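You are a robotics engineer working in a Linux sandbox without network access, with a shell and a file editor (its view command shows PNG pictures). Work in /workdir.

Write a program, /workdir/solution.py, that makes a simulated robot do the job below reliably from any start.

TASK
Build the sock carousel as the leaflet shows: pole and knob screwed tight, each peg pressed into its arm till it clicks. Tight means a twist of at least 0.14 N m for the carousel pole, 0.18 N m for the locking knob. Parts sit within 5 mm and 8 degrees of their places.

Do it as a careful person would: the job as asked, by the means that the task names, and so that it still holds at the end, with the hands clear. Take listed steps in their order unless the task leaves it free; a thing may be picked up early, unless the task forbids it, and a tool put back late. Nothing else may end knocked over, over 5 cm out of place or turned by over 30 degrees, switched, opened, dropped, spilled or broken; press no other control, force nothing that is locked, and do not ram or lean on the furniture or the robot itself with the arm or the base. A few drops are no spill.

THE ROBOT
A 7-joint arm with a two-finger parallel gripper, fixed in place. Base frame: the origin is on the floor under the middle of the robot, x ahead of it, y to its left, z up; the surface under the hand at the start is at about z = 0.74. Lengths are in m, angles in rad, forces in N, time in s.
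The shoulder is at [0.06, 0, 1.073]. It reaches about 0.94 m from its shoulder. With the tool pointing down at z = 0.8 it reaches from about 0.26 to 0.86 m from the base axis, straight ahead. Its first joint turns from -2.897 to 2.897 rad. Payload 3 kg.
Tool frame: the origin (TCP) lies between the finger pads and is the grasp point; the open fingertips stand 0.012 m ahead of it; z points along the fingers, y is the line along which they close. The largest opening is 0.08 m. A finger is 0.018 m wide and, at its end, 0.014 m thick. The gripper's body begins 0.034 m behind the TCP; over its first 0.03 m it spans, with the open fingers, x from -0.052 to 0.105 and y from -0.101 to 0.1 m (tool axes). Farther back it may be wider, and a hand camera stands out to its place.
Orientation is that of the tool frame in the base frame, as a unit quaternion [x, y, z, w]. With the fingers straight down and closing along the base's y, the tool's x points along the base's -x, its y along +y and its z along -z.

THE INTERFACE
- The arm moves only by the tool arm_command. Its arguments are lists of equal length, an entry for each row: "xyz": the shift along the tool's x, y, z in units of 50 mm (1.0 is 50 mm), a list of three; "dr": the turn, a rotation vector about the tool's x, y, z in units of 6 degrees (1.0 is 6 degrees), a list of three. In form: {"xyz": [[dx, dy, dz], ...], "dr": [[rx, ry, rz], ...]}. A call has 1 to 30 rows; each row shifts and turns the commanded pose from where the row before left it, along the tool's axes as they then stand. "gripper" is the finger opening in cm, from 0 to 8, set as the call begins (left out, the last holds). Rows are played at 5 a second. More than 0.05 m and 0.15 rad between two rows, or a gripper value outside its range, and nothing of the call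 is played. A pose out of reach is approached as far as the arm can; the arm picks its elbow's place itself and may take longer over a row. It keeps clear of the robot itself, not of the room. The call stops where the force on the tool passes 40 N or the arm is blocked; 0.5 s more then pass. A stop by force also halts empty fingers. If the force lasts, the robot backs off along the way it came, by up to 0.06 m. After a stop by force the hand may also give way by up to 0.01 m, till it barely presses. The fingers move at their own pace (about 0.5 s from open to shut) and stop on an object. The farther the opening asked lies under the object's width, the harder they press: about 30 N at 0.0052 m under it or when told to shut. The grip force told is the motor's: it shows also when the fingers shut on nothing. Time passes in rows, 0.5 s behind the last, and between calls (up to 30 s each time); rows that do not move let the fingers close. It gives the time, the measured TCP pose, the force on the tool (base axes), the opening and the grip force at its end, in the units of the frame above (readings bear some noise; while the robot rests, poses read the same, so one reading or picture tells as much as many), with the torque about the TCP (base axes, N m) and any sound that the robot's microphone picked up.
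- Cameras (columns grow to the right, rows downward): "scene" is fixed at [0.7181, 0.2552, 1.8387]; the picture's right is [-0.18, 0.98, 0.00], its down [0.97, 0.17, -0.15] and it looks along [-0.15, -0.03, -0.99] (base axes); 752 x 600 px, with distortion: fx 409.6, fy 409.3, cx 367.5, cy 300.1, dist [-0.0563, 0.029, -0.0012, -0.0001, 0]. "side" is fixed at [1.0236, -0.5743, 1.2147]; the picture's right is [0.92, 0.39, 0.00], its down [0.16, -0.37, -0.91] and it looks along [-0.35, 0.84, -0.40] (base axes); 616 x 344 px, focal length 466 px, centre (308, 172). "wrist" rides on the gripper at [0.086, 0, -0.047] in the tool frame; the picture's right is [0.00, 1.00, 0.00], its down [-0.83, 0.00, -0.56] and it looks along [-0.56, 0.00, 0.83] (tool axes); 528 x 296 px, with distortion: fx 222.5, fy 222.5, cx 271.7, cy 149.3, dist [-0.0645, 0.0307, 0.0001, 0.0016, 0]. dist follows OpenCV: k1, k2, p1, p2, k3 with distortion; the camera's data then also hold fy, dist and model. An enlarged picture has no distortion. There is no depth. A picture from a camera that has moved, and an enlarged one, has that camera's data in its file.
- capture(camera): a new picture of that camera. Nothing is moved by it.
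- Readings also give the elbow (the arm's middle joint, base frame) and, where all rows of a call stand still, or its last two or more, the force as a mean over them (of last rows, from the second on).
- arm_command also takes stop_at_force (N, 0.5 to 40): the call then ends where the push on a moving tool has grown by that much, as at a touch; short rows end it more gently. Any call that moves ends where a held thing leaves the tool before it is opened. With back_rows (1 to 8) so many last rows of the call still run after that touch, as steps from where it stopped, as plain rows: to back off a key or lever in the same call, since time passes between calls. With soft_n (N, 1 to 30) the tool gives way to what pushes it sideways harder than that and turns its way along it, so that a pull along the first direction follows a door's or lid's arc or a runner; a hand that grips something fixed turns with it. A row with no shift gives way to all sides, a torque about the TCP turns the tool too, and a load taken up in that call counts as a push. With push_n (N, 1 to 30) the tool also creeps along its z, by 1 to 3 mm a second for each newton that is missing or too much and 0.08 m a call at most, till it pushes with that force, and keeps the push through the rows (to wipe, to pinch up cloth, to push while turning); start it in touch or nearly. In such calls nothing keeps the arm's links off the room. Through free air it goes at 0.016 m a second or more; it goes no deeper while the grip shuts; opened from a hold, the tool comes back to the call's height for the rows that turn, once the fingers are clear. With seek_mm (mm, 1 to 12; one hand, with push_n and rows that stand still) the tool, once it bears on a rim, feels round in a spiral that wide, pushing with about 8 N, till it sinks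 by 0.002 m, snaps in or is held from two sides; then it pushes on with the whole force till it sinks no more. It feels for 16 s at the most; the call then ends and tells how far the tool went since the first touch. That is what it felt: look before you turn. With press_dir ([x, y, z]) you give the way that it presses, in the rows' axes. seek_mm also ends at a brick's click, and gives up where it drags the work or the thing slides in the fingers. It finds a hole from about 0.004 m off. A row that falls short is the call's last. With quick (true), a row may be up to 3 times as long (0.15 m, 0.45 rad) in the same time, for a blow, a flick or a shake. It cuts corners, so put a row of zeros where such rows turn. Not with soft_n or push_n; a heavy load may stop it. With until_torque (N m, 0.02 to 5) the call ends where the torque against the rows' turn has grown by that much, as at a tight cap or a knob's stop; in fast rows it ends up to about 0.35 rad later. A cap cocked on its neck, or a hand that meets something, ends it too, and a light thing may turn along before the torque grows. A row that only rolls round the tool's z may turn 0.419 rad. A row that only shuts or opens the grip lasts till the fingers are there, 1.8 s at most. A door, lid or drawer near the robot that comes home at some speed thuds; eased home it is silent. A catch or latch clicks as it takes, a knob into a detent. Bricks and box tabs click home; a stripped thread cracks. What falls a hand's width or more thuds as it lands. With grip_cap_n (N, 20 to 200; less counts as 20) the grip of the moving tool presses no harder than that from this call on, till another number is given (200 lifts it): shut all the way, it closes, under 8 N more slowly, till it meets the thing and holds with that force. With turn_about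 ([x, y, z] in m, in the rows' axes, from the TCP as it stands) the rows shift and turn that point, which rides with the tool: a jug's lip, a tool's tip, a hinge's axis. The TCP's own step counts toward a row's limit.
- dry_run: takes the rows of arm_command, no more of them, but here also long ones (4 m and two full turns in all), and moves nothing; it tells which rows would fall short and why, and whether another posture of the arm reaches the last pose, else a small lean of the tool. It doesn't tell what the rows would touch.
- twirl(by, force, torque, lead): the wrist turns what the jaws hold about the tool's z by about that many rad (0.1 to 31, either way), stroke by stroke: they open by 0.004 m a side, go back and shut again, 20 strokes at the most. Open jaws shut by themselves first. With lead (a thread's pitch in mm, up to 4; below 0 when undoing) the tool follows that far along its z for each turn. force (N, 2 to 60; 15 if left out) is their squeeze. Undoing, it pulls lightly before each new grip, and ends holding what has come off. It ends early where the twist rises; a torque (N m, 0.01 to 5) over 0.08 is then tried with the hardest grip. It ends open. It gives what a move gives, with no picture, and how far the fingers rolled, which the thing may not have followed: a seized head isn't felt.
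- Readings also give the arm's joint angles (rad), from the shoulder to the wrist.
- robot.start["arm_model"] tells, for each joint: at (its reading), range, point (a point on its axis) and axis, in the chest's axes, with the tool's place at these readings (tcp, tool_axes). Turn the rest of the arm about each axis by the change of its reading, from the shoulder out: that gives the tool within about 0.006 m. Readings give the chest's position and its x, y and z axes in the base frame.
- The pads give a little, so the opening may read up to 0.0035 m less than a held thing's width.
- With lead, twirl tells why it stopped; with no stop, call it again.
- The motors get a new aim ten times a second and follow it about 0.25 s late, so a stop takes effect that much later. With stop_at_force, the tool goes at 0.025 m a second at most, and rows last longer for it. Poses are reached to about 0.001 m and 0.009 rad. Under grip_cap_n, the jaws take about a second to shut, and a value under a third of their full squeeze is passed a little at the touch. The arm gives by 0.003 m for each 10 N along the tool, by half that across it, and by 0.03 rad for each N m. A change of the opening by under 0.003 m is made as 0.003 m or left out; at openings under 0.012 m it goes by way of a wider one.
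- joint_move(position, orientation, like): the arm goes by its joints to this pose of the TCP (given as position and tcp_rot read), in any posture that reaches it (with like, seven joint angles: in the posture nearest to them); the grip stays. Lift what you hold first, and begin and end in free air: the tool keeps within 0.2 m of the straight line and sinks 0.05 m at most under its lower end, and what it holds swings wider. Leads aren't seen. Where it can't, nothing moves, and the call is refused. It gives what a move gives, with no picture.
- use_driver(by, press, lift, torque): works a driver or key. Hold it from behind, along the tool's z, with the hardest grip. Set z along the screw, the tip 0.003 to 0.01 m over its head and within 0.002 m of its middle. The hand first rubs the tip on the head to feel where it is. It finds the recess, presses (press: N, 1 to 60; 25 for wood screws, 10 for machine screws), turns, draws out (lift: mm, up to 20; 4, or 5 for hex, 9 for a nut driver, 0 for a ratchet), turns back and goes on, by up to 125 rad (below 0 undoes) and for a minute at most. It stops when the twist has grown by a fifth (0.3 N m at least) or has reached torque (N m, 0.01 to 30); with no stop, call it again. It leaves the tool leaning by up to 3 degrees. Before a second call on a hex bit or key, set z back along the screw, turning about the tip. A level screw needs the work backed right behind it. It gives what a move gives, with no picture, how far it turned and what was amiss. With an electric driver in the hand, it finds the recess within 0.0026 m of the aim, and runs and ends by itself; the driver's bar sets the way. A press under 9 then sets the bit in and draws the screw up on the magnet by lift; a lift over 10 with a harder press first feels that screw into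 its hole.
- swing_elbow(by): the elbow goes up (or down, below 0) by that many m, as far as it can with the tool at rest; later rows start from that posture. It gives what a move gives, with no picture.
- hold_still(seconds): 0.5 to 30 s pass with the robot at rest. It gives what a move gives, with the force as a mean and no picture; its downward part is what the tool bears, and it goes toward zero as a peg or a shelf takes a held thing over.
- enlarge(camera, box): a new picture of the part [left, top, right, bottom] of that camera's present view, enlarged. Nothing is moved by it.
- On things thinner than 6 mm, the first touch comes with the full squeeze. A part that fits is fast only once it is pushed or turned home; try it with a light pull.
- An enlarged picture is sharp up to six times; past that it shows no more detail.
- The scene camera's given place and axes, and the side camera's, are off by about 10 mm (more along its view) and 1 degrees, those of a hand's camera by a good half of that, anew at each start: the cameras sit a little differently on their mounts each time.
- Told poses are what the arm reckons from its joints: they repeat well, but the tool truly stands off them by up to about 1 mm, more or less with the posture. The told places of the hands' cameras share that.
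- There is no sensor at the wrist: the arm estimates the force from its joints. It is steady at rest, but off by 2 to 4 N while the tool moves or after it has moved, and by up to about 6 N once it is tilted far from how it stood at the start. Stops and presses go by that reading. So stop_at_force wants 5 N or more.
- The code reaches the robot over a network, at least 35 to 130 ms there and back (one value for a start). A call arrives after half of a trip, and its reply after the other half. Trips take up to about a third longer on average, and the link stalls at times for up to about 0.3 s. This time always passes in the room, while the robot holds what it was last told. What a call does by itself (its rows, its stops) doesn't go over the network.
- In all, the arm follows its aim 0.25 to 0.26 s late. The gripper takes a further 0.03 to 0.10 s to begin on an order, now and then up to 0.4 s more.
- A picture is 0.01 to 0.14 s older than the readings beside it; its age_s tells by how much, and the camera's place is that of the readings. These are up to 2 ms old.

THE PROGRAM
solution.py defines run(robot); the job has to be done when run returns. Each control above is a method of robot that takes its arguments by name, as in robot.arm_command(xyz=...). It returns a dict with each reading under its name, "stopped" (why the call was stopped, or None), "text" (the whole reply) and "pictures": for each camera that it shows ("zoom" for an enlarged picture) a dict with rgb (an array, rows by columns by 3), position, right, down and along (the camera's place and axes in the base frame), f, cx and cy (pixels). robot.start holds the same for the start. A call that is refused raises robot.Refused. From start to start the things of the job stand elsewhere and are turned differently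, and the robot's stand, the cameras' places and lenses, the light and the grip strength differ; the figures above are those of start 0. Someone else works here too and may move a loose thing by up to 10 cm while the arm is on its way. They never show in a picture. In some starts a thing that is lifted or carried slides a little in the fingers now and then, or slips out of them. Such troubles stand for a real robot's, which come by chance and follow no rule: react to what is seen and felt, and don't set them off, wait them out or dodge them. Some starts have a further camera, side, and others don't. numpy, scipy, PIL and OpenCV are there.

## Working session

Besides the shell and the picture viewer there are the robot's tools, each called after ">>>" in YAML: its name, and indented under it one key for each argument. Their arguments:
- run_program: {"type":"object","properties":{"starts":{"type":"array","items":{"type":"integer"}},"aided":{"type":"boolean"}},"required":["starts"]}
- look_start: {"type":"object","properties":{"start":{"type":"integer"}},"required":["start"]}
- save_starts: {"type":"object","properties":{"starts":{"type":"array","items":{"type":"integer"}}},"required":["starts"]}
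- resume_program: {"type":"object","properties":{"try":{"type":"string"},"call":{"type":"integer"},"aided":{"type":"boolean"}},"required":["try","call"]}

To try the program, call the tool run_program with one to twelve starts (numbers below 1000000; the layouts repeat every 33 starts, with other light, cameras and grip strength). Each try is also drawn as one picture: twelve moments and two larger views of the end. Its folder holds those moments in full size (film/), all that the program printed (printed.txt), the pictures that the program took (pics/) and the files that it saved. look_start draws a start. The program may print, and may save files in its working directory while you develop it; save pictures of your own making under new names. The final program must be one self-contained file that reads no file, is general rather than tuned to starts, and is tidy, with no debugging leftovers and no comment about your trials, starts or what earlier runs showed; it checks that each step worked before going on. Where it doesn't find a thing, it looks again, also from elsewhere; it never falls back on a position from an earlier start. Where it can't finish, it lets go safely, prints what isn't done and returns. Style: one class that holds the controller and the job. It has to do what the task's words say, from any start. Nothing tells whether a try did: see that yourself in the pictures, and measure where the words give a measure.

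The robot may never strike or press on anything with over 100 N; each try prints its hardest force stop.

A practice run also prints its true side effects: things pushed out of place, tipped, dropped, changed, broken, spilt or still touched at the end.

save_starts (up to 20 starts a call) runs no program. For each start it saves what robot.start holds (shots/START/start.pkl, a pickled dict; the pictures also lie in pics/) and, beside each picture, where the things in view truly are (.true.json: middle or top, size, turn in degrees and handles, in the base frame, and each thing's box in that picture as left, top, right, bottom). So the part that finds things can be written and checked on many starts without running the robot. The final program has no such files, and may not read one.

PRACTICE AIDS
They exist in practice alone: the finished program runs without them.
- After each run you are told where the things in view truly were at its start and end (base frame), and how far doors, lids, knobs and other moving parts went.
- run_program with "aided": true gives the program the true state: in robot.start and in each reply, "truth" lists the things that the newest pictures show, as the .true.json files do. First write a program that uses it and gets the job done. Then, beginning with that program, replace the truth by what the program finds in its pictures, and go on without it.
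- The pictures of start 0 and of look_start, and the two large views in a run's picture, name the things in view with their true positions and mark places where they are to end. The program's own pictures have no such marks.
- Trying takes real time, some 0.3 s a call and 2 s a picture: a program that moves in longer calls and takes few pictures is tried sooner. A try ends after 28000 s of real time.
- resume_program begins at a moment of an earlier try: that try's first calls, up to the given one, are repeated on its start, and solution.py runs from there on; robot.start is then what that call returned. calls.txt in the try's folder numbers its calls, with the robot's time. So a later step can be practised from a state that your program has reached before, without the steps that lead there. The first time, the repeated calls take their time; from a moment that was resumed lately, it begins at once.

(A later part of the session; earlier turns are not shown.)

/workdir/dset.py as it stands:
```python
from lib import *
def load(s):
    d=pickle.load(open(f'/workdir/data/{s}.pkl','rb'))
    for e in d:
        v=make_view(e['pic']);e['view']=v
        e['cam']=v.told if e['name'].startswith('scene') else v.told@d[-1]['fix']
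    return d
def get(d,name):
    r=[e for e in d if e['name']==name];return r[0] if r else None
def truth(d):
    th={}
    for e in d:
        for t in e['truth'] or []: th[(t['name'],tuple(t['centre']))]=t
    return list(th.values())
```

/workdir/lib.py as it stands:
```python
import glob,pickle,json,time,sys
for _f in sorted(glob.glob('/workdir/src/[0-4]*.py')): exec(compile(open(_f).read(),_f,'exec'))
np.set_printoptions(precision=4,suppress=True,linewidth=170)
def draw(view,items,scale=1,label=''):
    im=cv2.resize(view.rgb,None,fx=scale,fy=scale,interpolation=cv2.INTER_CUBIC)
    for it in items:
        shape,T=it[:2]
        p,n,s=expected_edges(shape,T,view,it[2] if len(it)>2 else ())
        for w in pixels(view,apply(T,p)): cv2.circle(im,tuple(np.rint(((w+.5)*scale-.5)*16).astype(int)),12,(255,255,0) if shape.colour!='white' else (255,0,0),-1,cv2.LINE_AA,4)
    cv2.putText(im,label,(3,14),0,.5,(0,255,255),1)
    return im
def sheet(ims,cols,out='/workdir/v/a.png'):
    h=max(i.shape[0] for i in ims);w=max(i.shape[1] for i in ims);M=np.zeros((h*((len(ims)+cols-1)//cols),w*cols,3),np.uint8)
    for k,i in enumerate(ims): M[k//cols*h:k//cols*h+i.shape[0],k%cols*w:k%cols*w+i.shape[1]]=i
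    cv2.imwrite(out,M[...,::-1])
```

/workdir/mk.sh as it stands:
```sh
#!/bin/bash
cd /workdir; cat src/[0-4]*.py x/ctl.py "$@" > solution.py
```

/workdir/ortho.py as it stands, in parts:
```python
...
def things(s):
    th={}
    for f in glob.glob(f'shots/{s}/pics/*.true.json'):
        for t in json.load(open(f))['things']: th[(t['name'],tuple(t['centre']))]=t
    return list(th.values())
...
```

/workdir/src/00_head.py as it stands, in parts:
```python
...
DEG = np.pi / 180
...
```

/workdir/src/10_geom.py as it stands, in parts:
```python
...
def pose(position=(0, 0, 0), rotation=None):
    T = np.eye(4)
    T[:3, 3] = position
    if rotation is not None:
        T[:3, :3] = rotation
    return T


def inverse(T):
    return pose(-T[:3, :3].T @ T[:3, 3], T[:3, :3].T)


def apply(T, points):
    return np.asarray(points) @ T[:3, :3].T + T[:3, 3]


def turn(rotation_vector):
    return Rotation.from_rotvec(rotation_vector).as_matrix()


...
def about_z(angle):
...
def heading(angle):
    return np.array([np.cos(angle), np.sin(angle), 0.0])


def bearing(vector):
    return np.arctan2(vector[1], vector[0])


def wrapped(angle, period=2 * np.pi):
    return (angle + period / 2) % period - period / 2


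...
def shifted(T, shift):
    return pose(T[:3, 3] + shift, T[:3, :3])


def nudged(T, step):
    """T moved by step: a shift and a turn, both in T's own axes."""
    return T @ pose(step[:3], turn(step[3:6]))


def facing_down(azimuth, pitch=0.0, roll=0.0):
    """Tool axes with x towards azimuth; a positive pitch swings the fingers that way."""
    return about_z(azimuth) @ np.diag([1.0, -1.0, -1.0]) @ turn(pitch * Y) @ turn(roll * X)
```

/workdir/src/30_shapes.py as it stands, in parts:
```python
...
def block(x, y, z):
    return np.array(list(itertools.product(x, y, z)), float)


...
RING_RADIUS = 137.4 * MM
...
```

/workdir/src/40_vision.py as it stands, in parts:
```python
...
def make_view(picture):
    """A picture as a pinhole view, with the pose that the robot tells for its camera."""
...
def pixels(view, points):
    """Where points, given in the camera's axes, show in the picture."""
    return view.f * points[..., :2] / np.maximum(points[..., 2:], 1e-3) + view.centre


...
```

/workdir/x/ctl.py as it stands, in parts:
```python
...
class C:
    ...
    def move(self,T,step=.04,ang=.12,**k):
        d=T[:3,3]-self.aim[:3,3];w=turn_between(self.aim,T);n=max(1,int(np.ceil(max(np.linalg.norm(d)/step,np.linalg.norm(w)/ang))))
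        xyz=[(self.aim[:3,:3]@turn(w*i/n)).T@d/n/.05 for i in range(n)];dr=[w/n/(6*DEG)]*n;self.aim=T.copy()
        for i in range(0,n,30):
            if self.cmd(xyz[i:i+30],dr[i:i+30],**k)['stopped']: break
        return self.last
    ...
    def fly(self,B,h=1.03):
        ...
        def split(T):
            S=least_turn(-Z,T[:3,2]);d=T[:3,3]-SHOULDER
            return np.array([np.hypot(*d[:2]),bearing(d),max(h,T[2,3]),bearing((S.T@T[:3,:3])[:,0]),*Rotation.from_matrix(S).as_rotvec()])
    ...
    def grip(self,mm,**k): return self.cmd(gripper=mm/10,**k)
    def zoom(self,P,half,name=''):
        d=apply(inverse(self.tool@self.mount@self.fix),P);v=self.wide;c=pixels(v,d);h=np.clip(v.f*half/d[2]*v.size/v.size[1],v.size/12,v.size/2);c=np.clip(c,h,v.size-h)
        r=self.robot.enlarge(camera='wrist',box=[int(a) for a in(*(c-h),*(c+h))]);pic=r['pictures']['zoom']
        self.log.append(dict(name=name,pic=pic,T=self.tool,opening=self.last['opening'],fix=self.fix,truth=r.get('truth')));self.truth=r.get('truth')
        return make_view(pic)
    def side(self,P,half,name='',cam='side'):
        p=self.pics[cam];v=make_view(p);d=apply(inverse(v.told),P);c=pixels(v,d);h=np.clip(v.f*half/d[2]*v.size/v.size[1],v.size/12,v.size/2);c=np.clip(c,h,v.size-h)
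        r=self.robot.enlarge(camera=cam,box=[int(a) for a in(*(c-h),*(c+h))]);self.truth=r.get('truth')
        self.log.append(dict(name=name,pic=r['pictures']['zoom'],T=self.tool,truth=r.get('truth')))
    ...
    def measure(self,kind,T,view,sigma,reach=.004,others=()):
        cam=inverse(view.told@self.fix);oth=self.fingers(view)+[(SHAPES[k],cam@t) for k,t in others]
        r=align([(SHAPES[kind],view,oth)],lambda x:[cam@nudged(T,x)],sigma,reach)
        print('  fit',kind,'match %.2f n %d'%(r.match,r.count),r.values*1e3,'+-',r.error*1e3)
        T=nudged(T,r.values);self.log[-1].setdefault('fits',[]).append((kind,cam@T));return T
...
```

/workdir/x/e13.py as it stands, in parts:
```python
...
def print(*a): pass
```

View /workdir/v/a.png

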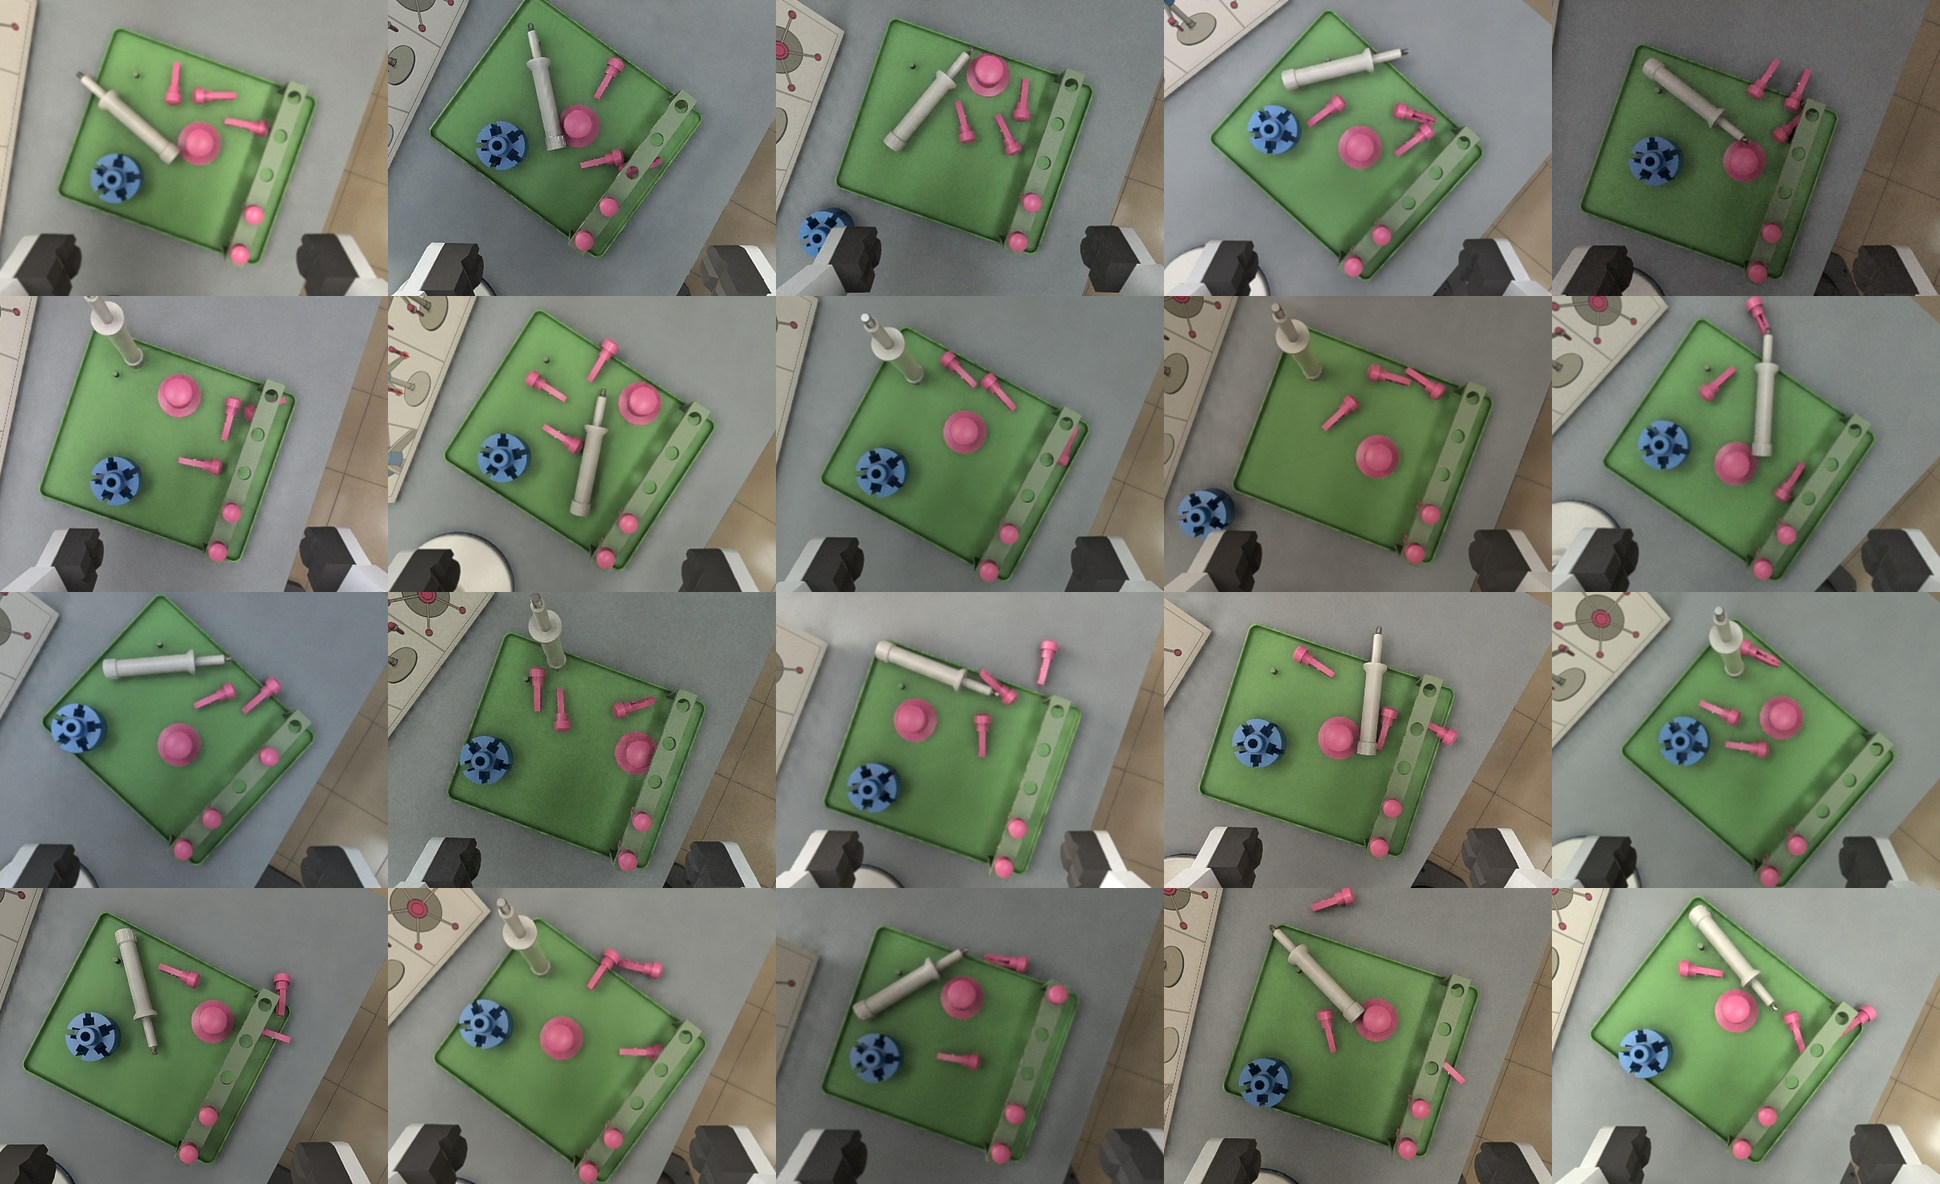

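View /workdir/v/b.png

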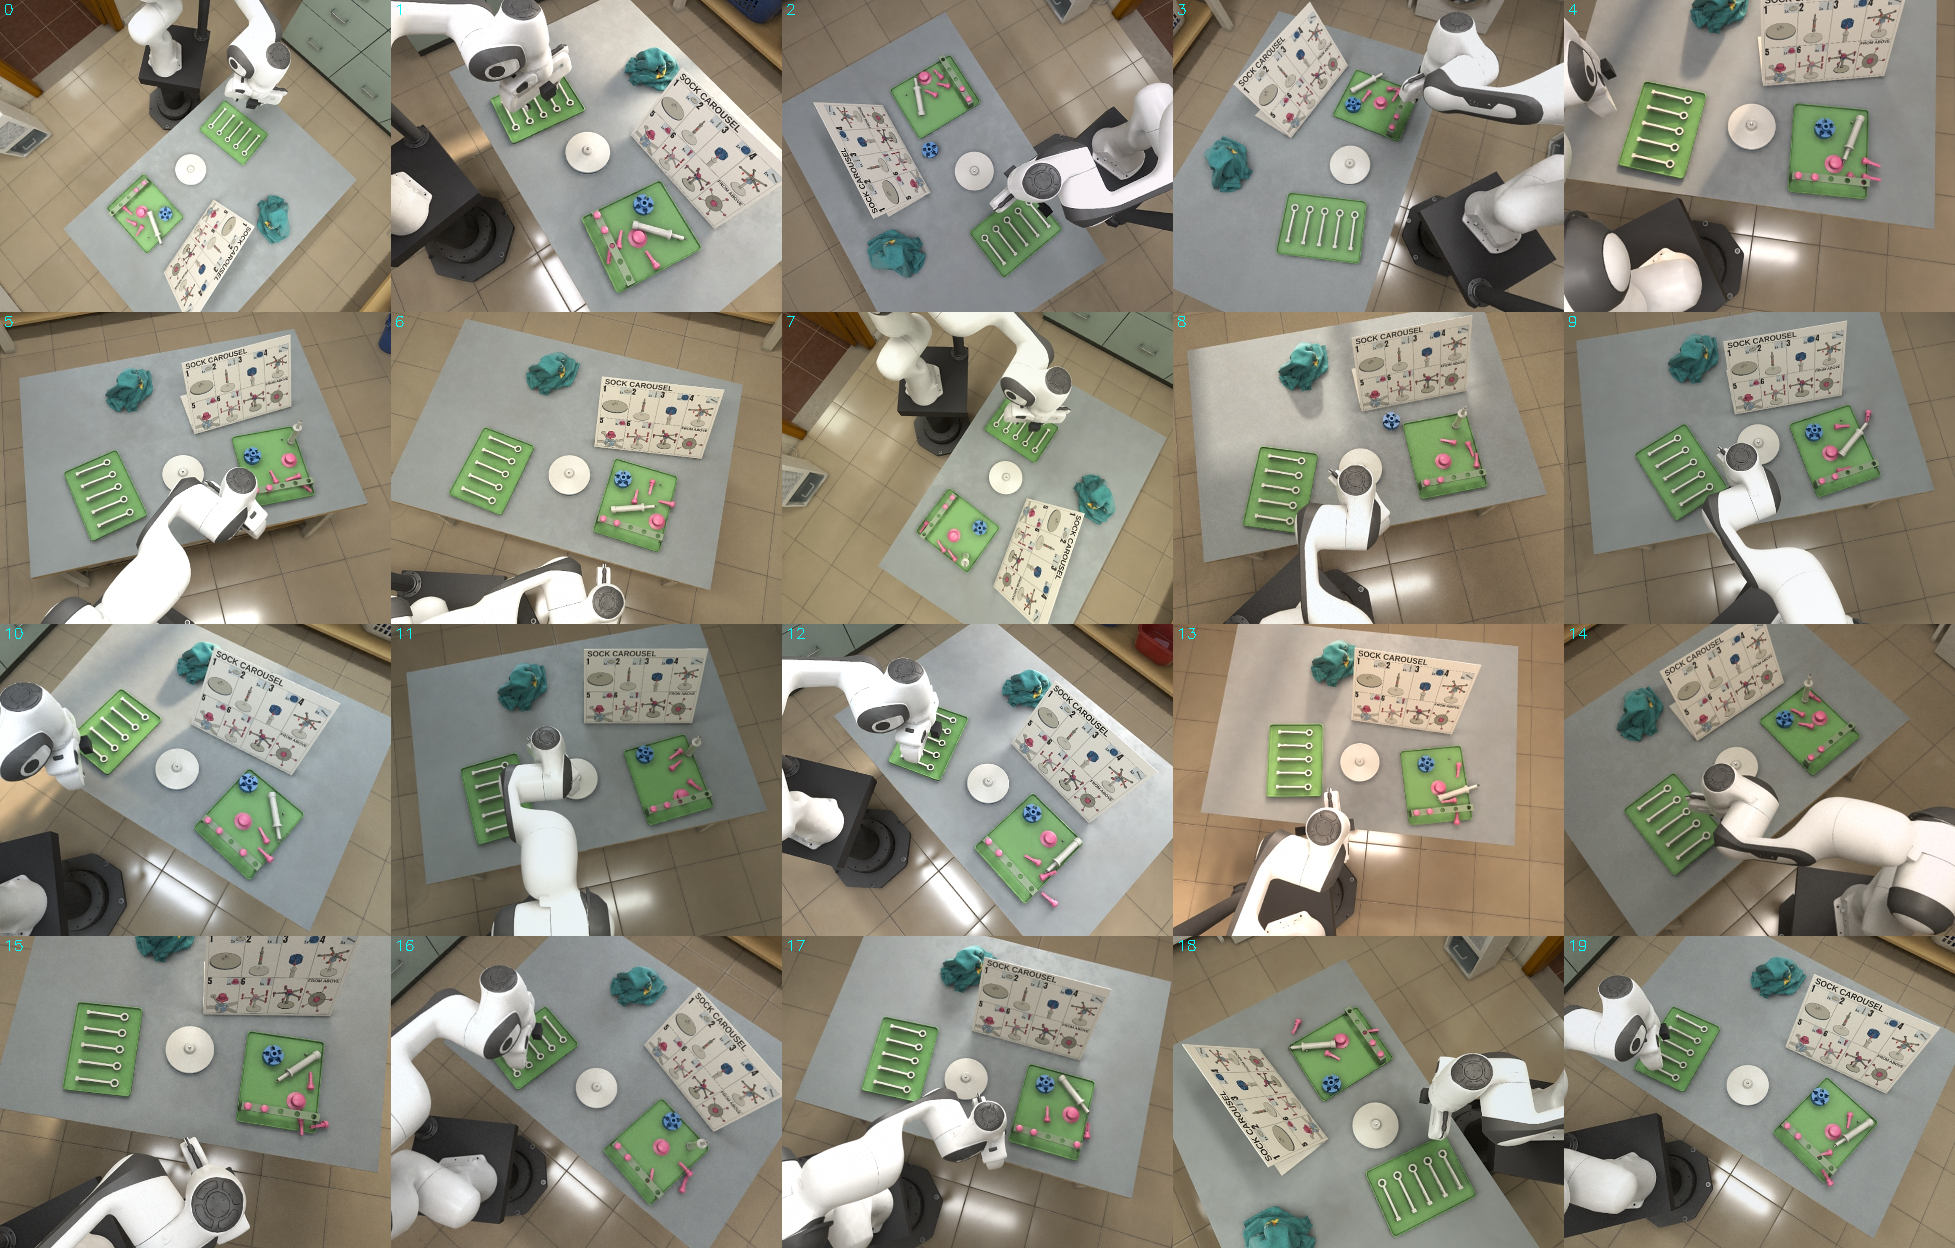

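```bash
cd /workdir; cat > x/e14.py <<'E'
def job(c):
    c.pics=pickle.load(open('/workdir/shots/16/start.pkl','rb'))['pictures'];c.fix=nudged(np.eye(4),[0.0033,0.0052,0.0073,-0.0071,-0.0036,-0.0025])
    F=np.array([.44,.386,.74]);az=bearing(F)+np.pi;c.side(F+.12*Z,.13)
    def st(w):
        t=c.last['truth'];g=lambda n:[a for a in t if n in a['name']][0]
        print(w,'z %.1f'%(c.tool[2,3]*1e3),'F',c.last['wrist_force'],[(g(n)['yaw']) for n in('knob','hub','pole','foot')],g('foot')['centre'],[(a['centre'],a['tilt']) for a in t if 'swivel' in a['name'] and a['centre'][2]>.83],str(c.last['stopped'])[:30],[l for l in c.last['text'].split('\n') if 'hear' in l])
    c.grip(40,grip_cap_n=200);st('start')
    peg=pose([.578,.136,.747],about_z(-44*DEG));G=pose([0,0,.0605],facing_down(np.pi));ya=-102
    c.fly(shifted(peg@G,.06*Z),1.02);peg=c.measure('peg',peg,c.zoom(peg[:3,3]+.045*Z,.04,'peg'),[.003,.003,.0005,.002,.002,1e-4])
    c.move(shifted(peg@G,.02*Z));c.move(peg@G,stop_at_force=10);c.grip(0);held=inverse(c.tool)@peg
    arm=pose(F+.157*Z,about_z(ya*DEG)@turn(2*DEG*Y));ring=apply(arm,[RING_RADIUS,0,.01])
    c.fly(pose(ring+.066*Z,facing_down((ya+270)*DEG)),1.04)
    v=c.zoom(c.tool[:3,3]-.04*Z,.06,'hover');Pg=c.measure('peg',c.tool@held,v,[.001,.0005,.001,.02,.01,.1]);held=inverse(c.tool)@Pg
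    arm=c.measure('arm',arm,v,[.002,.003,.001,.005,.02,.02],others=[('peg',Pg)]);ring=apply(arm,[RING_RADIUS,0,.01]);print(ring)
    c.move(shifted(c.aim,(ring-Pg[:3,3])*(1,1,0)));c.move(shifted(c.aim,-.032*Z),step=.005,stop_at_force=5);st('in')
    c.grip(40);c.move(shifted(c.aim,.02*Z));c.side(ring,.05,'released');st('released');c.grip(0)
    c.move(pose(ring+.022*Z,c.aim[:3,:3]),step=.005,stop_at_force=5);st('touch')
    for i in range(14):
        c.move(shifted(c.aim,-.0015*Z));st('push')
        if c.last['wrist_force'][2]>25 or 'snap' in c.last['text']: break
    c.move(shifted(c.aim,.05*Z));c.side(ring,.05,'pressed');st('free')
    P=lambda a:F+.1*heading(a*DEG)+.171*Z
    R=facing_down((ya+60)*DEG+np.pi*1.2);R=facing_down(-150*DEG)
    c.fly(pose(P(ya+22)+.06*Z,R),1.0);c.move(pose(P(ya+22),R),stop_at_force=8);st('beside')
    for a in range(ya+12,ya-70,-10):
        c.move(pose(P(a),R),step=.008);st('swept %d'%a)
    c.move(shifted(c.aim,.07*Z));c.side(F+.12*Z,.16,'turned');st('end')
E
./mk.sh x/e14.py; for r in 005 007 008; do echo == $r; tail -n 14 runs/${r}_start16/printed.txt | cut -c1-330; done
```

```text
== 005
[-0.0002 -0.0011  0.036 ]
[{'name': 'carousel pole', 'centre': [0.451, 0.385, 0.861], 'size': [0.032, 0.032, 0.172], 'yaw': -16.0, 'tilt': 0, 'foot_top_z': [0.775, 0.947]}]
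seek t 45.5 p [449.  384.2 927.3] F [0.6, 1.8, 4.9] M [0.02, 0.14, -0.11] o 0.0117 31.4 | ['mean force: [-0.23, -0.74, 5.92]', 'the tool went since the first touch: [-0.0015, -0.0009, -0.0002]']
[-0.0019 -0.0018  0.0359]
open t 47.0 p [449.  384.2 927.2] F [-0.3, 0.3, 0.6] M [-0.11, 0.13, -0.09] o 0.0296 0.1 | ['mean force: [-0.25, 0.46, 0.7]']
[{'name': 'carousel pole', 'centre': [0.449, 0.385, 0.861], 'size': [0.032, 0.032, 0.172], 'yaw': -14.0, 'tilt': 0, 'foot_top_z': [0.775, 0.947]}]
twirl t 95.7 p [449.1 384.6 925. ] F [-0.3, -1.5, 1.3] M [0.01, -0.03, -0.2] o 0.0199 0.1 | ['mean force: [-0.28, -1.48, 1.29]', 'fingers rolled: 12.008', 'strokes: 6']
[{'name': 'carousel pole', 'centre': [0.449, 0.384, 0.858], 'size': [0.032, 0.032, 0.172], 'yaw': 18.0, 'tilt': 0, 'foot_top_z': [0.773, 0.944]}] [{'name': 'weighted carousel foot', 'centre': [0.449, 0.384, 0.761], 'size': [0.16, 0.16, 0.042], 'yaw': 40.0, 'tilt': 0, 'foot_top_z': [0.74, 0.782]}]
twirl t 143.7 p [448.9 384.6 922. ] F [-0.6, -0.5, 2.5] M [-0.1, 0.03, -0.05] o 0.0199 0.0 | ['mean force: [-0.69, -0.47, 2.5]', 'fingers rolled: 12.008', 'strokes: 6']
[{'name': 'carousel pole', 'centre': [0.449, 0.384, 0.856], 'size': [0.032, 0.032, 0.172], 'yaw': 50.0, 'tilt': 0, 'foot_top_z': [0.77, 0.942]}] [{'name': 'weighted carousel foot', 'centre': [0.449, 0.384, 0.761], 'size': [0.16, 0.16, 0.042], 'yaw': 40.0, 'tilt': 0, 'foot_top_z': [0.74, 0.782]}]
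twirl t 171.0 p [442.4 386.  921.3] F [-0.8, 0.8, 1.1] M [-0.18, 0.09, -0.04] o 0.0199 0.0 | ['mean force: [-0.72, 0.57, 0.99]', 'fingers rolled: 4.643', 'strokes: 4', 'stopped: the twist at the wrist rose to the torque asked for']
[{'name': 'carousel pole', 'centre': [0.442, 0.385, 0.856], 'size': [0.032, 0.032, 0.172], 'yaw': -17.0, 'tilt': 0, 'foot_top_z': [0.77, 0.942]}] [{'name': 'weighted carousel foot', 'centre': [0.442, 0.385, 0.761], 'size': [0.16, 0.16, 0.042], 'yaw': 31.0, 'tilt': 0, 'foot_top_z': [0.74, 0.782]}]
twirl t 195.8 p [439.4 387.  922.1] F [-1.8, -0.7, 1.5] M [0.02, -0.08, -0.04] o 0.0199 0.1 | ['mean force: [-1.75, -0.59, 1.42]', 'fingers rolled: 2.635', 'strokes: 4', 'stopped: the twist at the wrist rose to the torque asked for']
[{'name': 'carousel pole', 'centre': [0.439, 0.391, 0.856], 'size': [0.032, 0.032, 0.172], 'yaw': -32.0, 'tilt': 0, 'foot_top_z': [0.77, 0.942]}] [{'name': 'weighted carousel foot', 'centre': [0.439, 0.391, 0.761], 'size': [0.16, 0.16, 0.042], 'yaw': 21.0, 'tilt': 0, 'foot_top_z': [0.74, 0.782]}]
== 007
roll q7 65.6 Mz 0.12 F [-4.2, -8.1, 13.0] pole -22.0 foot 34.0 [0.443, 0.383, 0.762] None
roll q7 69.7 Mz 0.09 F [-6.2, -8.0, 12.7] pole -22.0 foot 34.0 [0.443, 0.383, 0.762] None
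x t 166.1 p [448.8 382.4 922.3] F [-6.2, -8.0, 12.7] M [0.1, 0.03, 0.09] o 0.0117 31.0 | []
unpress q7 70.2 Mz 0.01 F [-2.6, -4.9, 3.0] pole -22.0 foot 34.0 [0.443, 0.384, 0.762] None
back q7 66.6 Mz -0.08 F [0.0, -3.7, 1.9] pole -20.0 foot 37.0 [0.446, 0.384, 0.761] None
back q7 62.3 Mz -0.12 F [3.6, -1.6, 0.4] pole -19.0 foot 37.0 [0.447, 0.384, 0.761] None
back q7 58.4 Mz -0.24 F [2.8, 4.8, 1.4] pole -15.0 foot 41.0 [0.445, 0.388, 0.761] None
back q7 54.8 Mz -0.25 F [-1.5, 6.0, 0.9] pole -14.0 foot 43.0 [0.443, 0.387, 0.761] None
back q7 50.5 Mz -0.15 F [-2.5, 1.2, 2.2] pole -13.0 foot 44.0 [0.443, 0.386, 0.761] None
back q7 46.5 Mz -0.34 F [-1.7, 2.1, 0.8] pole -9.0 foot 44.0 [0.443, 0.386, 0.761] None
back q7 42.1 Mz -0.4 F [-2.7, 3.1, 1.1] pole -9.0 foot 44.0 [0.442, 0.385, 0.761] None
back q7 37.8 Mz -0.43 F [-4.4, 3.8, 0.6] pole -8.0 foot 45.0 [0.442, 0.385, 0.761] None
lift q7 37.2 Mz -0.08 F [-1.5, 0.3, -13.4] pole -7.0 foot 45.0 [0.445, 0.381, 0.781] None
lift t 177.0 p [448.5 384.6 941.9] F [-1.5, 0.3, -13.4] M [-0.04, 0.0, -0.08] o 0.0117 30.9 | ['mean force: [-1.54, 0.32, -13.4]']
== 008
    try: job(c)
         ~~~^^^
  File "solution.py", line 516, in job
    c.jump(nudged(G,[0,0,-.05,0,0,0]));foot=c.measure('foot',pose(F),c.zoom(F+.05*Z,.1,'tilt'),[.002,.002,.0002,1e-4,1e-4,1e-4]);F=foot[:3,3];print(F)
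    ~~~~~~^^^^^^^^^^^^^^^^^^^^^^^^^^^^
  File "solution.py", line 475, in jump
    self.aim=T.copy();return self.note(self.robot.joint_move(position=T[:3,3].tolist(),orientation=Rotation.from_matrix(T[:3,:3]).as_quat().tolist(),like=q[0].tolist()))
                                       ~~~~~~~~~~~~~~~~~~~~~^^^^^^^^^^^^^^^^^^^^^^^^^^^^^^^^^^^^^^^^^^^^^^^^^^^^^^^^^^^^^^^^^^^^^^^^^^^^^^^^^^^^^^^^^^^^^^^^^^^^^^^^^^^^
           ~~~~~~~~~~~~^^
Refused: it found no way there; nothing moved
```

>>> resume_program:
  try: "016_start16"
  call: 226
  aided: true

```text
start 16: the program ran to its end; ended at 727 s after 36 calls; force stops 0; side effects: none; picture: runs/020_start16/film.png
truly, at the start (base frame, m): weighted carousel foot middle [0.45, 0.385, 0.761], turned 40.0 degrees; slotted hub middle [0.736, 0.283, 0.764], turned 16.0 degrees; carousel arm middle [0.104, 0.447, 0.755], turned -45.0 degrees; carousel arm middle [0.143, 0.487, 0.755], turned -45.0 degrees; carousel arm middle [0.183, 0.526, 0.755], turned -45.0 degrees; carousel arm middle [0.223, 0.566, 0.755], turned -45.0 degrees; carousel arm middle [0.262, 0.605, 0.755], turned -45.0 degrees; carousel pole middle [0.806, 0.201, 0.83], turned -44.0 degrees; locking knob middle [0.705, 0.187, 0.76], turned -147.0 degrees; swivel peg middle [0.542, 0.17, 0.777], turned -44.0 degrees; swivel peg middle [0.578, 0.136, 0.777], turned -44.0 degrees; swivel peg middle [0.789, 0.119, 0.759], turned 48.0 degrees; swivel peg middle [0.789, 0.066, 0.749], turned -30.0 degrees; swivel peg middle [0.672, 0.079, 0.752], turned 81.0 degrees; green arm tray middle [0.183, 0.526, 0.746], turned -45.0 degrees
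truly, at the end (base frame, m): weighted carousel foot middle [0.387, 0.405, 0.761], turned -24.0 degrees; slotted hub middle [0.386, 0.405, 0.91], turned 60.0 degrees; carousel arm middle [0.33, 0.465, 0.905], turned 134.0 degrees; carousel arm middle [0.429, 0.475, 0.905], turned 59.0 degrees; carousel arm middle [0.467, 0.386, 0.904], turned -13.0 degrees; carousel arm middle [0.394, 0.323, 0.905], turned -84.0 degrees; carousel arm middle [0.31, 0.373, 0.904], turned -158.0 degrees; carousel pole middle [0.387, 0.405, 0.856], turned -81.0 degrees; locking knob middle [0.387, 0.405, 0.933], turned 113.0 degrees; swivel peg middle [0.541, 0.17, 0.777], turned -44.0 degrees; swivel peg middle [0.26, 0.352, 0.885], turned -57.0 degrees; swivel peg middle [0.788, 0.119, 0.759], turned 48.0 degrees; swivel peg middle [0.789, 0.066, 0.749], turned -30.0 degrees; swivel peg middle [0.672, 0.079, 0.752], turned 82.0 degrees; green arm tray middle [0.183, 0.526, 0.746], turned -45.0 degrees
9029]
in z 936.5 F [-1.1, -0.8, 2.3] [165.0, 113.0, -28.0, 28.0] [0.44, 0.386, 0.761] [([0.409, 0.252, 0.904], 0)] None []
released z 956.9 F [-1.3, -0.2, 0.0] [165.0, 113.0, -28.0, 28.0] [0.44, 0.386, 0.761] [([0.41, 0.253, 0.886], 2)] None []
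touch z 926.6 F [-1.3, -1.0, 3.7] [165.0, 113.0, -28.0, 28.0] [0.44, 0.386, 0.761] [([0.41, 0.253, 0.884], 1)] stopped in row 7: the force on []
push z 926.1 F [-1.7, -1.0, 5.8] [165.0, 113.0, -28.0, 28.0] [0.44, 0.386, 0.761] [([0.41, 0.252, 0.884], 0)] None []
push z 925.8 F [-2.1, -2.1, 8.8] [165.0, 113.0, -28.0, 28.0] [0.44, 0.386, 0.761] [([0.41, 0.252, 0.883], 0)] None []
push z 925.6 F [-2.2, -2.5, 9.9] [165.0, 113.0, -28.0, 28.0] [0.44, 0.386, 0.761] [([0.41, 0.252, 0.883], 0)] None []
push z 924.5 F [-3.9, -6.1, 14.7] [165.0, 113.0, -28.0, 28.0] [0.44, 0.386, 0.761] [([0.411, 0.253, 0.882], 3)] None ['heard: snap']
free z 970.5 F [-1.0, 0.9, 0.1] [165.0, 113.0, -28.0, 28.0] [0.44, 0.386, 0.761] [([0.41, 0.253, 0.885], 2)] None []
  fly q [-0.953  0.648  1.641  2.335 -0.785  1.021  0.658] want [ 0.2988 -0.0325  0.3273  2.3875  0.0148  0.7849  0.0919] err [ 0.2352 -0.4192 -0.    ]
beside z 911.1 F [-0.6, -0.4, 2.4] [165.0, 113.0, -28.0, 28.0] [0.44, 0.386, 0.761] [([0.41, 0.253, 0.885], 2)] None []
swept -90 z 911.3 F [1.7, -1.3, 1.5] [165.0, 113.0, -28.0, 28.0] [0.44, 0.386, 0.761] [([0.41, 0.253, 0.885], 2)] None []
swept -100 z 911.3 F [5.5, 0.4, 0.0] [163.0, 110.0, -30.0, 26.0] [0.438, 0.385, 0.761] [([0.393, 0.256, 0.886], 1)] None []
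swept -110 z 911.2 F [2.2, -6.0, 0.3] [156.0, 103.0, -37.0, 19.0] [0.431, 0.384, 0.761] [([0.371, 0.261, 0.885], 1)] None []
swept -120 z 911.0 F [2.5, -5.7, 1.7] [149.0, 96.0, -44.0, 12.0] [0.424, 0.385, 0.761] [([0.349, 0.27, 0.885], 2)] None []
swept -130 z 910.7 F [2.8, -5.4, 2.1] [142.0, 89.0, -51.0, 5.0] [0.417, 0.387, 0.761] [([0.329, 0.282, 0.885], 2)] None []
swept -140 z 910.4 F [0.4, -6.2, 1.9] [135.0, 83.0, -58.0, -1.0] [0.41, 0.39, 0.761] [([0.311, 0.296, 0.885], 2)] None []
swept -150 z 910.4 F [-1.1, -7.0, 1.1] [129.0, 76.0, -65.0, -8.0] [0.404, 0.394, 0.761] [([0.294, 0.313, 0.885], 2)] None []
swept -160 z 910.7 F [-1.3, -8.1, 1.8] [121.0, 69.0, -72.0, -15.0] [0.397, 0.399, 0.761] [([0.278, 0.331, 0.885], 2)] None []
swept -170 z 910.9 F [-0.7, -7.1, 2.9] [113.0, 60.0, -81.0, -24.0] [0.387, 0.405, 0.761] [([0.259, 0.355, 0.886], 1)] None []
end z 980.6 F [-0.6, -0.8, 0.3] [113.0, 60.0, -81.0, -24.0] [0.387, 0.405, 0.761] [([0.26, 0.352, 0.885], 2)] None []
```

```bash
cd /workdir; python3 -c "
from dset import *
import ortho
for s in range(20):
    st=pickle.load(open(f'shots/{s}/start.pkl','rb'));th=ortho.things(s)+truth(load(s))
    g=lambda n:next((t for t in th if n in t['name']),None)
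    F=g('foot');L=g('leaflet');A=g('arm tray');P=g('peg tray')
    f=np.array(F['centre'])
    def rel(t): return None if t is None else (np.round(about_z(-L['yaw']*DEG)@(np.array(t['centre'])-L['centre']),3)[:2].tolist(),round(wrapped(t['yaw']-L['yaw'],360)))
    print(s,st['chest position'],np.round(st['position'],2),'startbear %.0f'%((bearing(st['position'])-bearing(f))/DEG),'foot r %.2f b %.0f'%(np.hypot(*f[:2]),bearing(f)/DEG),F['foot_top_z'],L and (L['size'],L['yaw'],rel(F),rel(A),rel(P)))
"

```

```text
0 [0.0001, -0.0001, 1.0729] [0.33 0.42 1.06] startbear 30 foot r 0.66 b 22 [0.74, 0.782] ([0.42, 0.193, 0.265], -26.0, ([-0.265, -0.28], -57), ([-0.559, -0.213], -4), ([0.041, -0.336], -10))
1 [0.0002, -0.0, 1.0731] [0.2  0.51 1.05] startbear 6 foot r 0.66 b 63 [0.74, 0.782] ([0.42, 0.193, 0.265], -7.0, ([-0.245, -0.265], 119), ([-0.517, -0.303], -7), ([0.082, -0.295], -10))
2 [-0.0, -0.0001, 1.0731] [0.22 0.44 1.05] startbear 8 foot r 0.60 b 55 [0.74, 0.782] ([0.42, 0.193, 0.265], -11.0, ([-0.224, -0.291], -80), ([-0.51, -0.313], 8), ([0.131, -0.306], 2))
3 [0.0001, -0.0002, 1.0729] [0.46 0.08 1.02] startbear -30 foot r 0.58 b 40 [0.74, 0.782] ([0.42, 0.193, 0.265], -59.0, ([-0.176, -0.362], -168), ([-0.426, -0.409], 26), ([0.11, -0.308], 9))
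4 [-0.0001, 0.0001, 1.0729] [0.15 0.5  1.02] startbear 40 foot r 0.57 b 33 [0.74, 0.782] ([0.42, 0.193, 0.265], -23.0, ([-0.259, -0.24], -72), ([-0.55, -0.222], -17), ([-0.014, -0.34], -10))
5 [0.0001, -0.0001, 1.073] [0.48 0.03 1.03] startbear -25 foot r 0.66 b 28 [0.74, 0.782] ([0.42, 0.193, 0.265], -31.0, ([-0.305, -0.247], 86), ([-0.607, -0.232], 9), ([0.031, -0.318], -7))
6 [-0.0001, -0.0, 1.073] [0.49 0.13 0.98] startbear -44 foot r 0.70 b 59 [0.74, 0.782] ([0.42, 0.193, 0.265], -4.0, ([-0.291, -0.226], 178), ([-0.585, -0.241], -15), ([-0.03, -0.307], -11))
7 [-0.0001, -0.0, 1.073] [0.31 0.46 1.02] startbear 16 foot r 0.63 b 40 [0.74, 0.782] ([0.42, 0.193, 0.265], -21.0, ([-0.263, -0.221], 25), ([-0.519, -0.237], -12), ([0.042, -0.337], -15))
8 [0.0, -0.0001, 1.0732] [0.36 0.14 1.07] startbear -9 foot r 0.59 b 29 [0.74, 0.782] ([0.42, 0.193, 0.265], -32.0, ([-0.26, -0.323], 152), ([-0.556, -0.337], -20), ([0.055, -0.33], -1))
9 [0.0002, -0.0, 1.073] [0.21 0.45 1.04] startbear 8 foot r 0.70 b 56 [0.74, 0.782] ([0.42, 0.193, 0.265], -30.0, ([-0.146, -0.231], -55), ([-0.445, -0.274], 23), ([0.127, -0.306], 8))
10 [0.0002, -0.0002, 1.073] [0.37 0.31 1.04] startbear 12 foot r 0.71 b 28 [0.74, 0.782] ([0.42, 0.193, 0.265], -44.0, ([-0.161, -0.281], -77), ([-0.447, -0.264], -9), ([0.151, -0.321], -13))
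11 [0.0001, 0.0, 1.0731] [0.38 0.41 0.99] startbear 6 foot r 0.62 b 41 [0.74, 0.782] ([0.42, 0.193, 0.265], -43.0, ([-0.237, -0.324], -134), ([-0.523, -0.395], 17), ([0.101, -0.322], 16))
12 [-0.0002, -0.0, 1.0732] [0.4  0.28 1.04] startbear 9 foot r 0.67 b 26 [0.74, 0.782] ([0.42, 0.193, 0.265], -36.0, ([-0.14, -0.276], -140), ([-0.431, -0.334], 29), ([0.127, -0.317], 2))
13 [0.0, -0.0, 1.073] [0.24 0.39 1.  ] startbear -4 foot r 0.72 b 62 [0.74, 0.782] ([0.42, 0.193, 0.265], -16.0, ([-0.146, -0.27], -28), ([-0.406, -0.299], 9), ([0.166, -0.313], 14))
14 [0.0001, 0.0, 1.073] [0.23 0.45 1.01] startbear 18 foot r 0.68 b 44 [0.74, 0.782] ([0.42, 0.193, 0.265], -44.0, ([-0.161, -0.269], 142), ([-0.454, -0.3], 2), ([0.152, -0.315], 2))
15 [0.0, -0.0, 1.0731] [0.47 0.07 1.07] startbear -27 foot r 0.75 b 36 [0.74, 0.782] ([0.42, 0.193, 0.265], -28.0, ([-0.251, -0.22], -152), ([-0.534, -0.221], -5), ([0.041, -0.318], -8))
16 [-0.0, -0.0001, 1.0731] [0.23 0.41 1.07] startbear 20 foot r 0.59 b 41 [0.74, 0.782] ([0.42, 0.193, 0.265], -49.0, ([-0.175, -0.354], 89), ([-0.457, -0.463], 4), ([0.137, -0.312], 5))
17 [0.0001, -0.0001, 1.073] [0.48 0.1  0.99] startbear -25 foot r 0.59 b 37 [0.74, 0.782] ([0.42, 0.193, 0.265], -31.0, ([-0.172, -0.288], -17), ([-0.428, -0.282], 4), ([0.159, -0.311], 1))
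18 [0.0002, -0.0, 1.0731] [0.43 0.09 0.98] startbear -2 foot r 0.59 b 13 [0.74, 0.782] ([0.42, 0.193, 0.265], -41.0, ([-0.272, -0.252], 160), ([-0.513, -0.244], -14), ([0.014, -0.321], -6))
19 [-0.0001, -0.0001, 1.073] [0.26 0.36 0.99] startbear 29 foot r 0.57 b 25 [0.74, 0.782] ([0.42, 0.193, 0.265], -40.0, ([-0.27, -0.302], 106), ([-0.58, -0.289], 1), ([0.055, -0.318], -18))
```

```bash
cd /workdir; cat > t.py <<'E'
from dset import *
import ortho
ims=[]
for s in (6,2,18,13):
    st=pickle.load(open(f'shots/{s}/start.pkl','rb'));th=ortho.things(s)
    L=next(t for t in th if 'leaflet' in t['name']);T=pose([*L['centre'][:2],.74],about_z(L['yaw']*DEG))
    for cam in ('scene','side'):
        if cam not in st['pictures']: continue
        v=make_view(st['pictures'][cam]);C=inverse(v.told)@T
        B=block((-.21,.21),(-.0965,.0965),(0,.265));w=pixels(v,apply(C,B));im=v.rgb.copy()
        for i in range(8):
            for j in range(i):
                if bin(i^j).count('1')==1: cv2.line(im,tuple(w[i].astype(int)),tuple(w[j].astype(int)),(255,0,0),1)
        c=w.mean(0).astype(int);im=cv2.copyMakeBorder(im,300,300,300,300,0)[c[1]+130:c[1]+470,c[0]+110:c[0]+490];ims.append(im)
sheet(ims,4)
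E
python3 t.py
```

```text
Traceback (most recent call last):
  File "/workdir/t.py", line 6, in <module>
    L=next(t for t in th if 'leaflet' in t['name']);T=pose([*L['centre'][:2],.74],about_z(L['yaw']*DEG))
StopIteration
```

View /workdir/v/a.png

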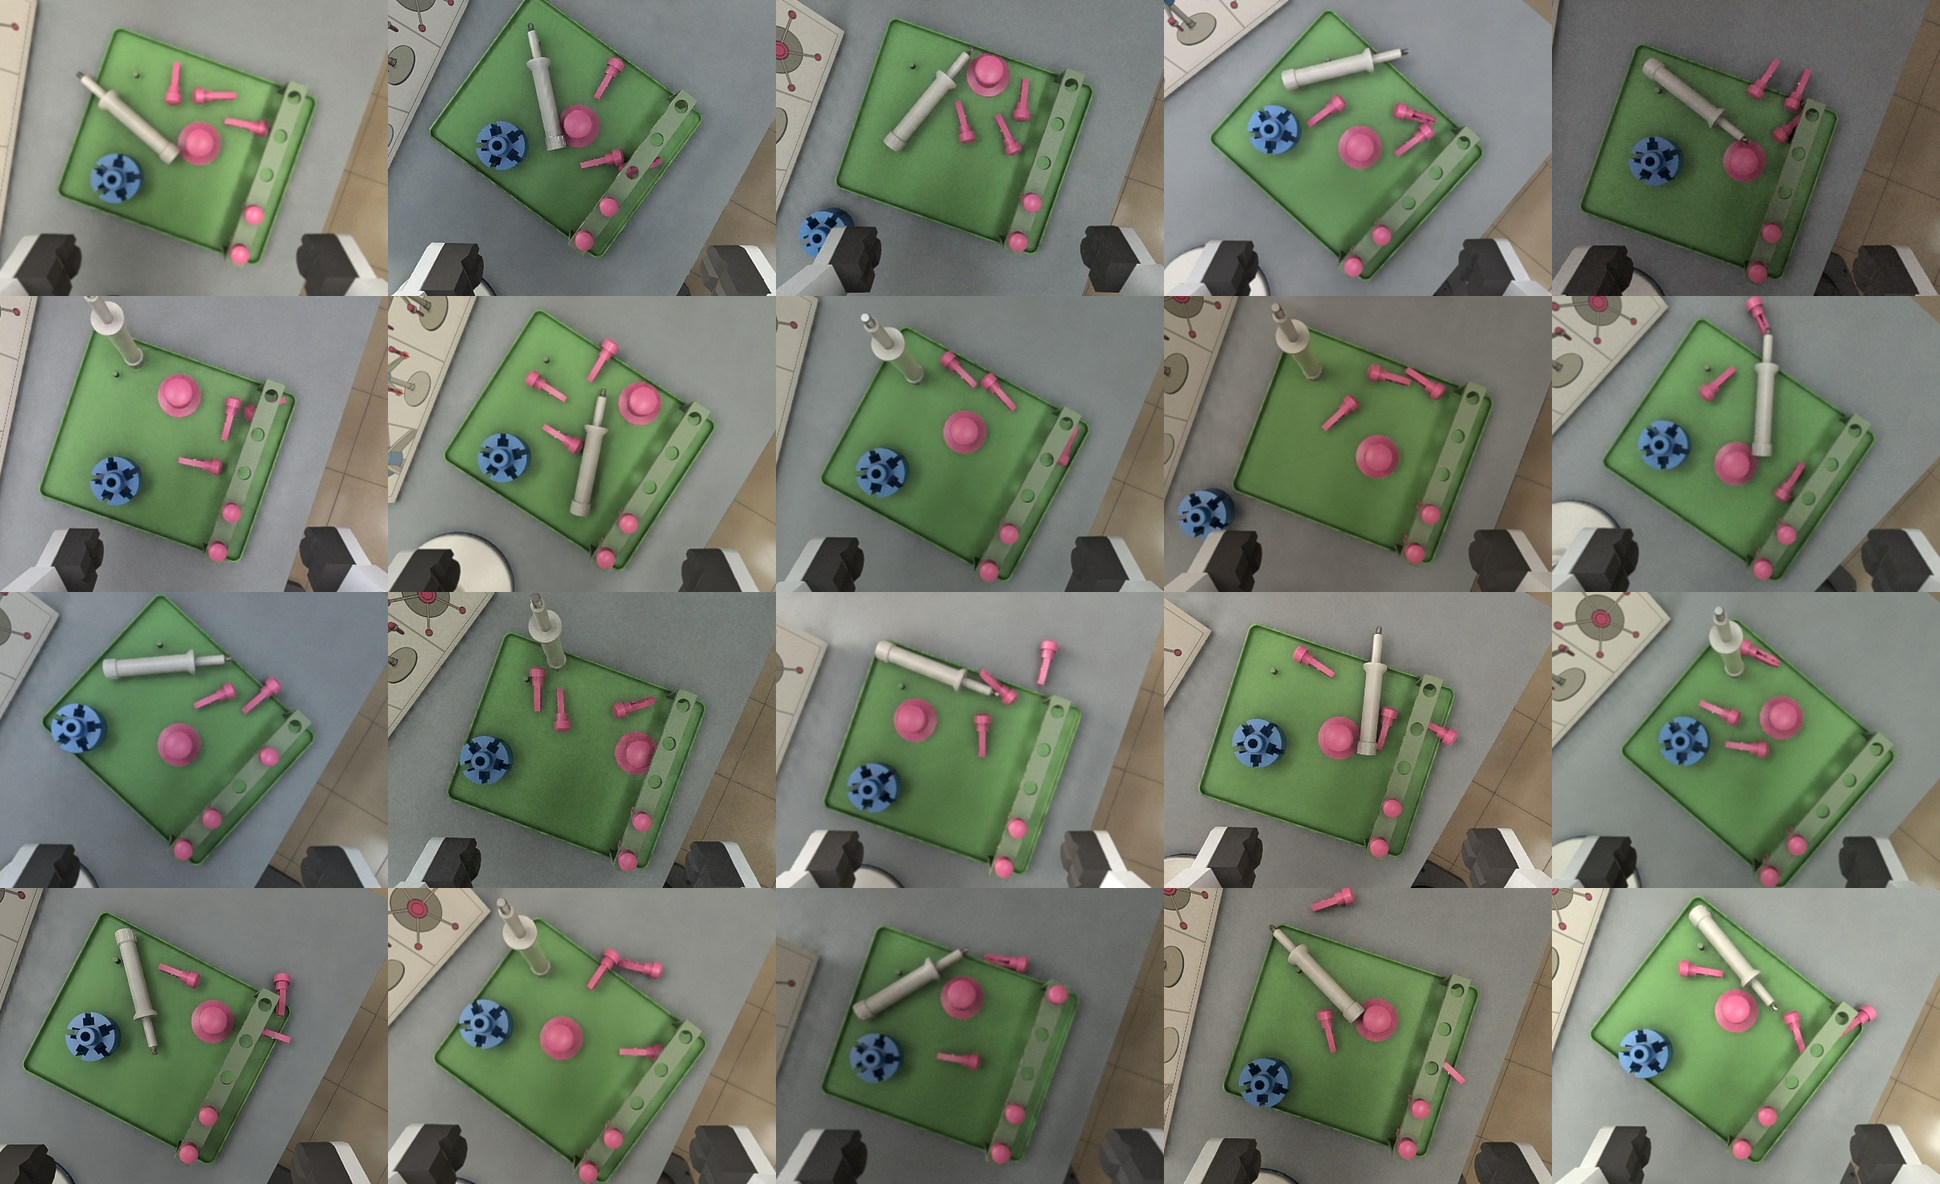

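```bash
cd /workdir; cat >> dset.py <<'E'
def alltruth(s):
    import ortho
    th={}
    for t in ortho.things(s)+truth(load(s)): th[(t['name'],tuple(np.round(t['centre'],2)))]=t
    return list(th.values())
E
sed -i 's/th=ortho.things(s)/th=alltruth(s)/' t.py; python3 t.py && echo ok
```

```text
ok
```

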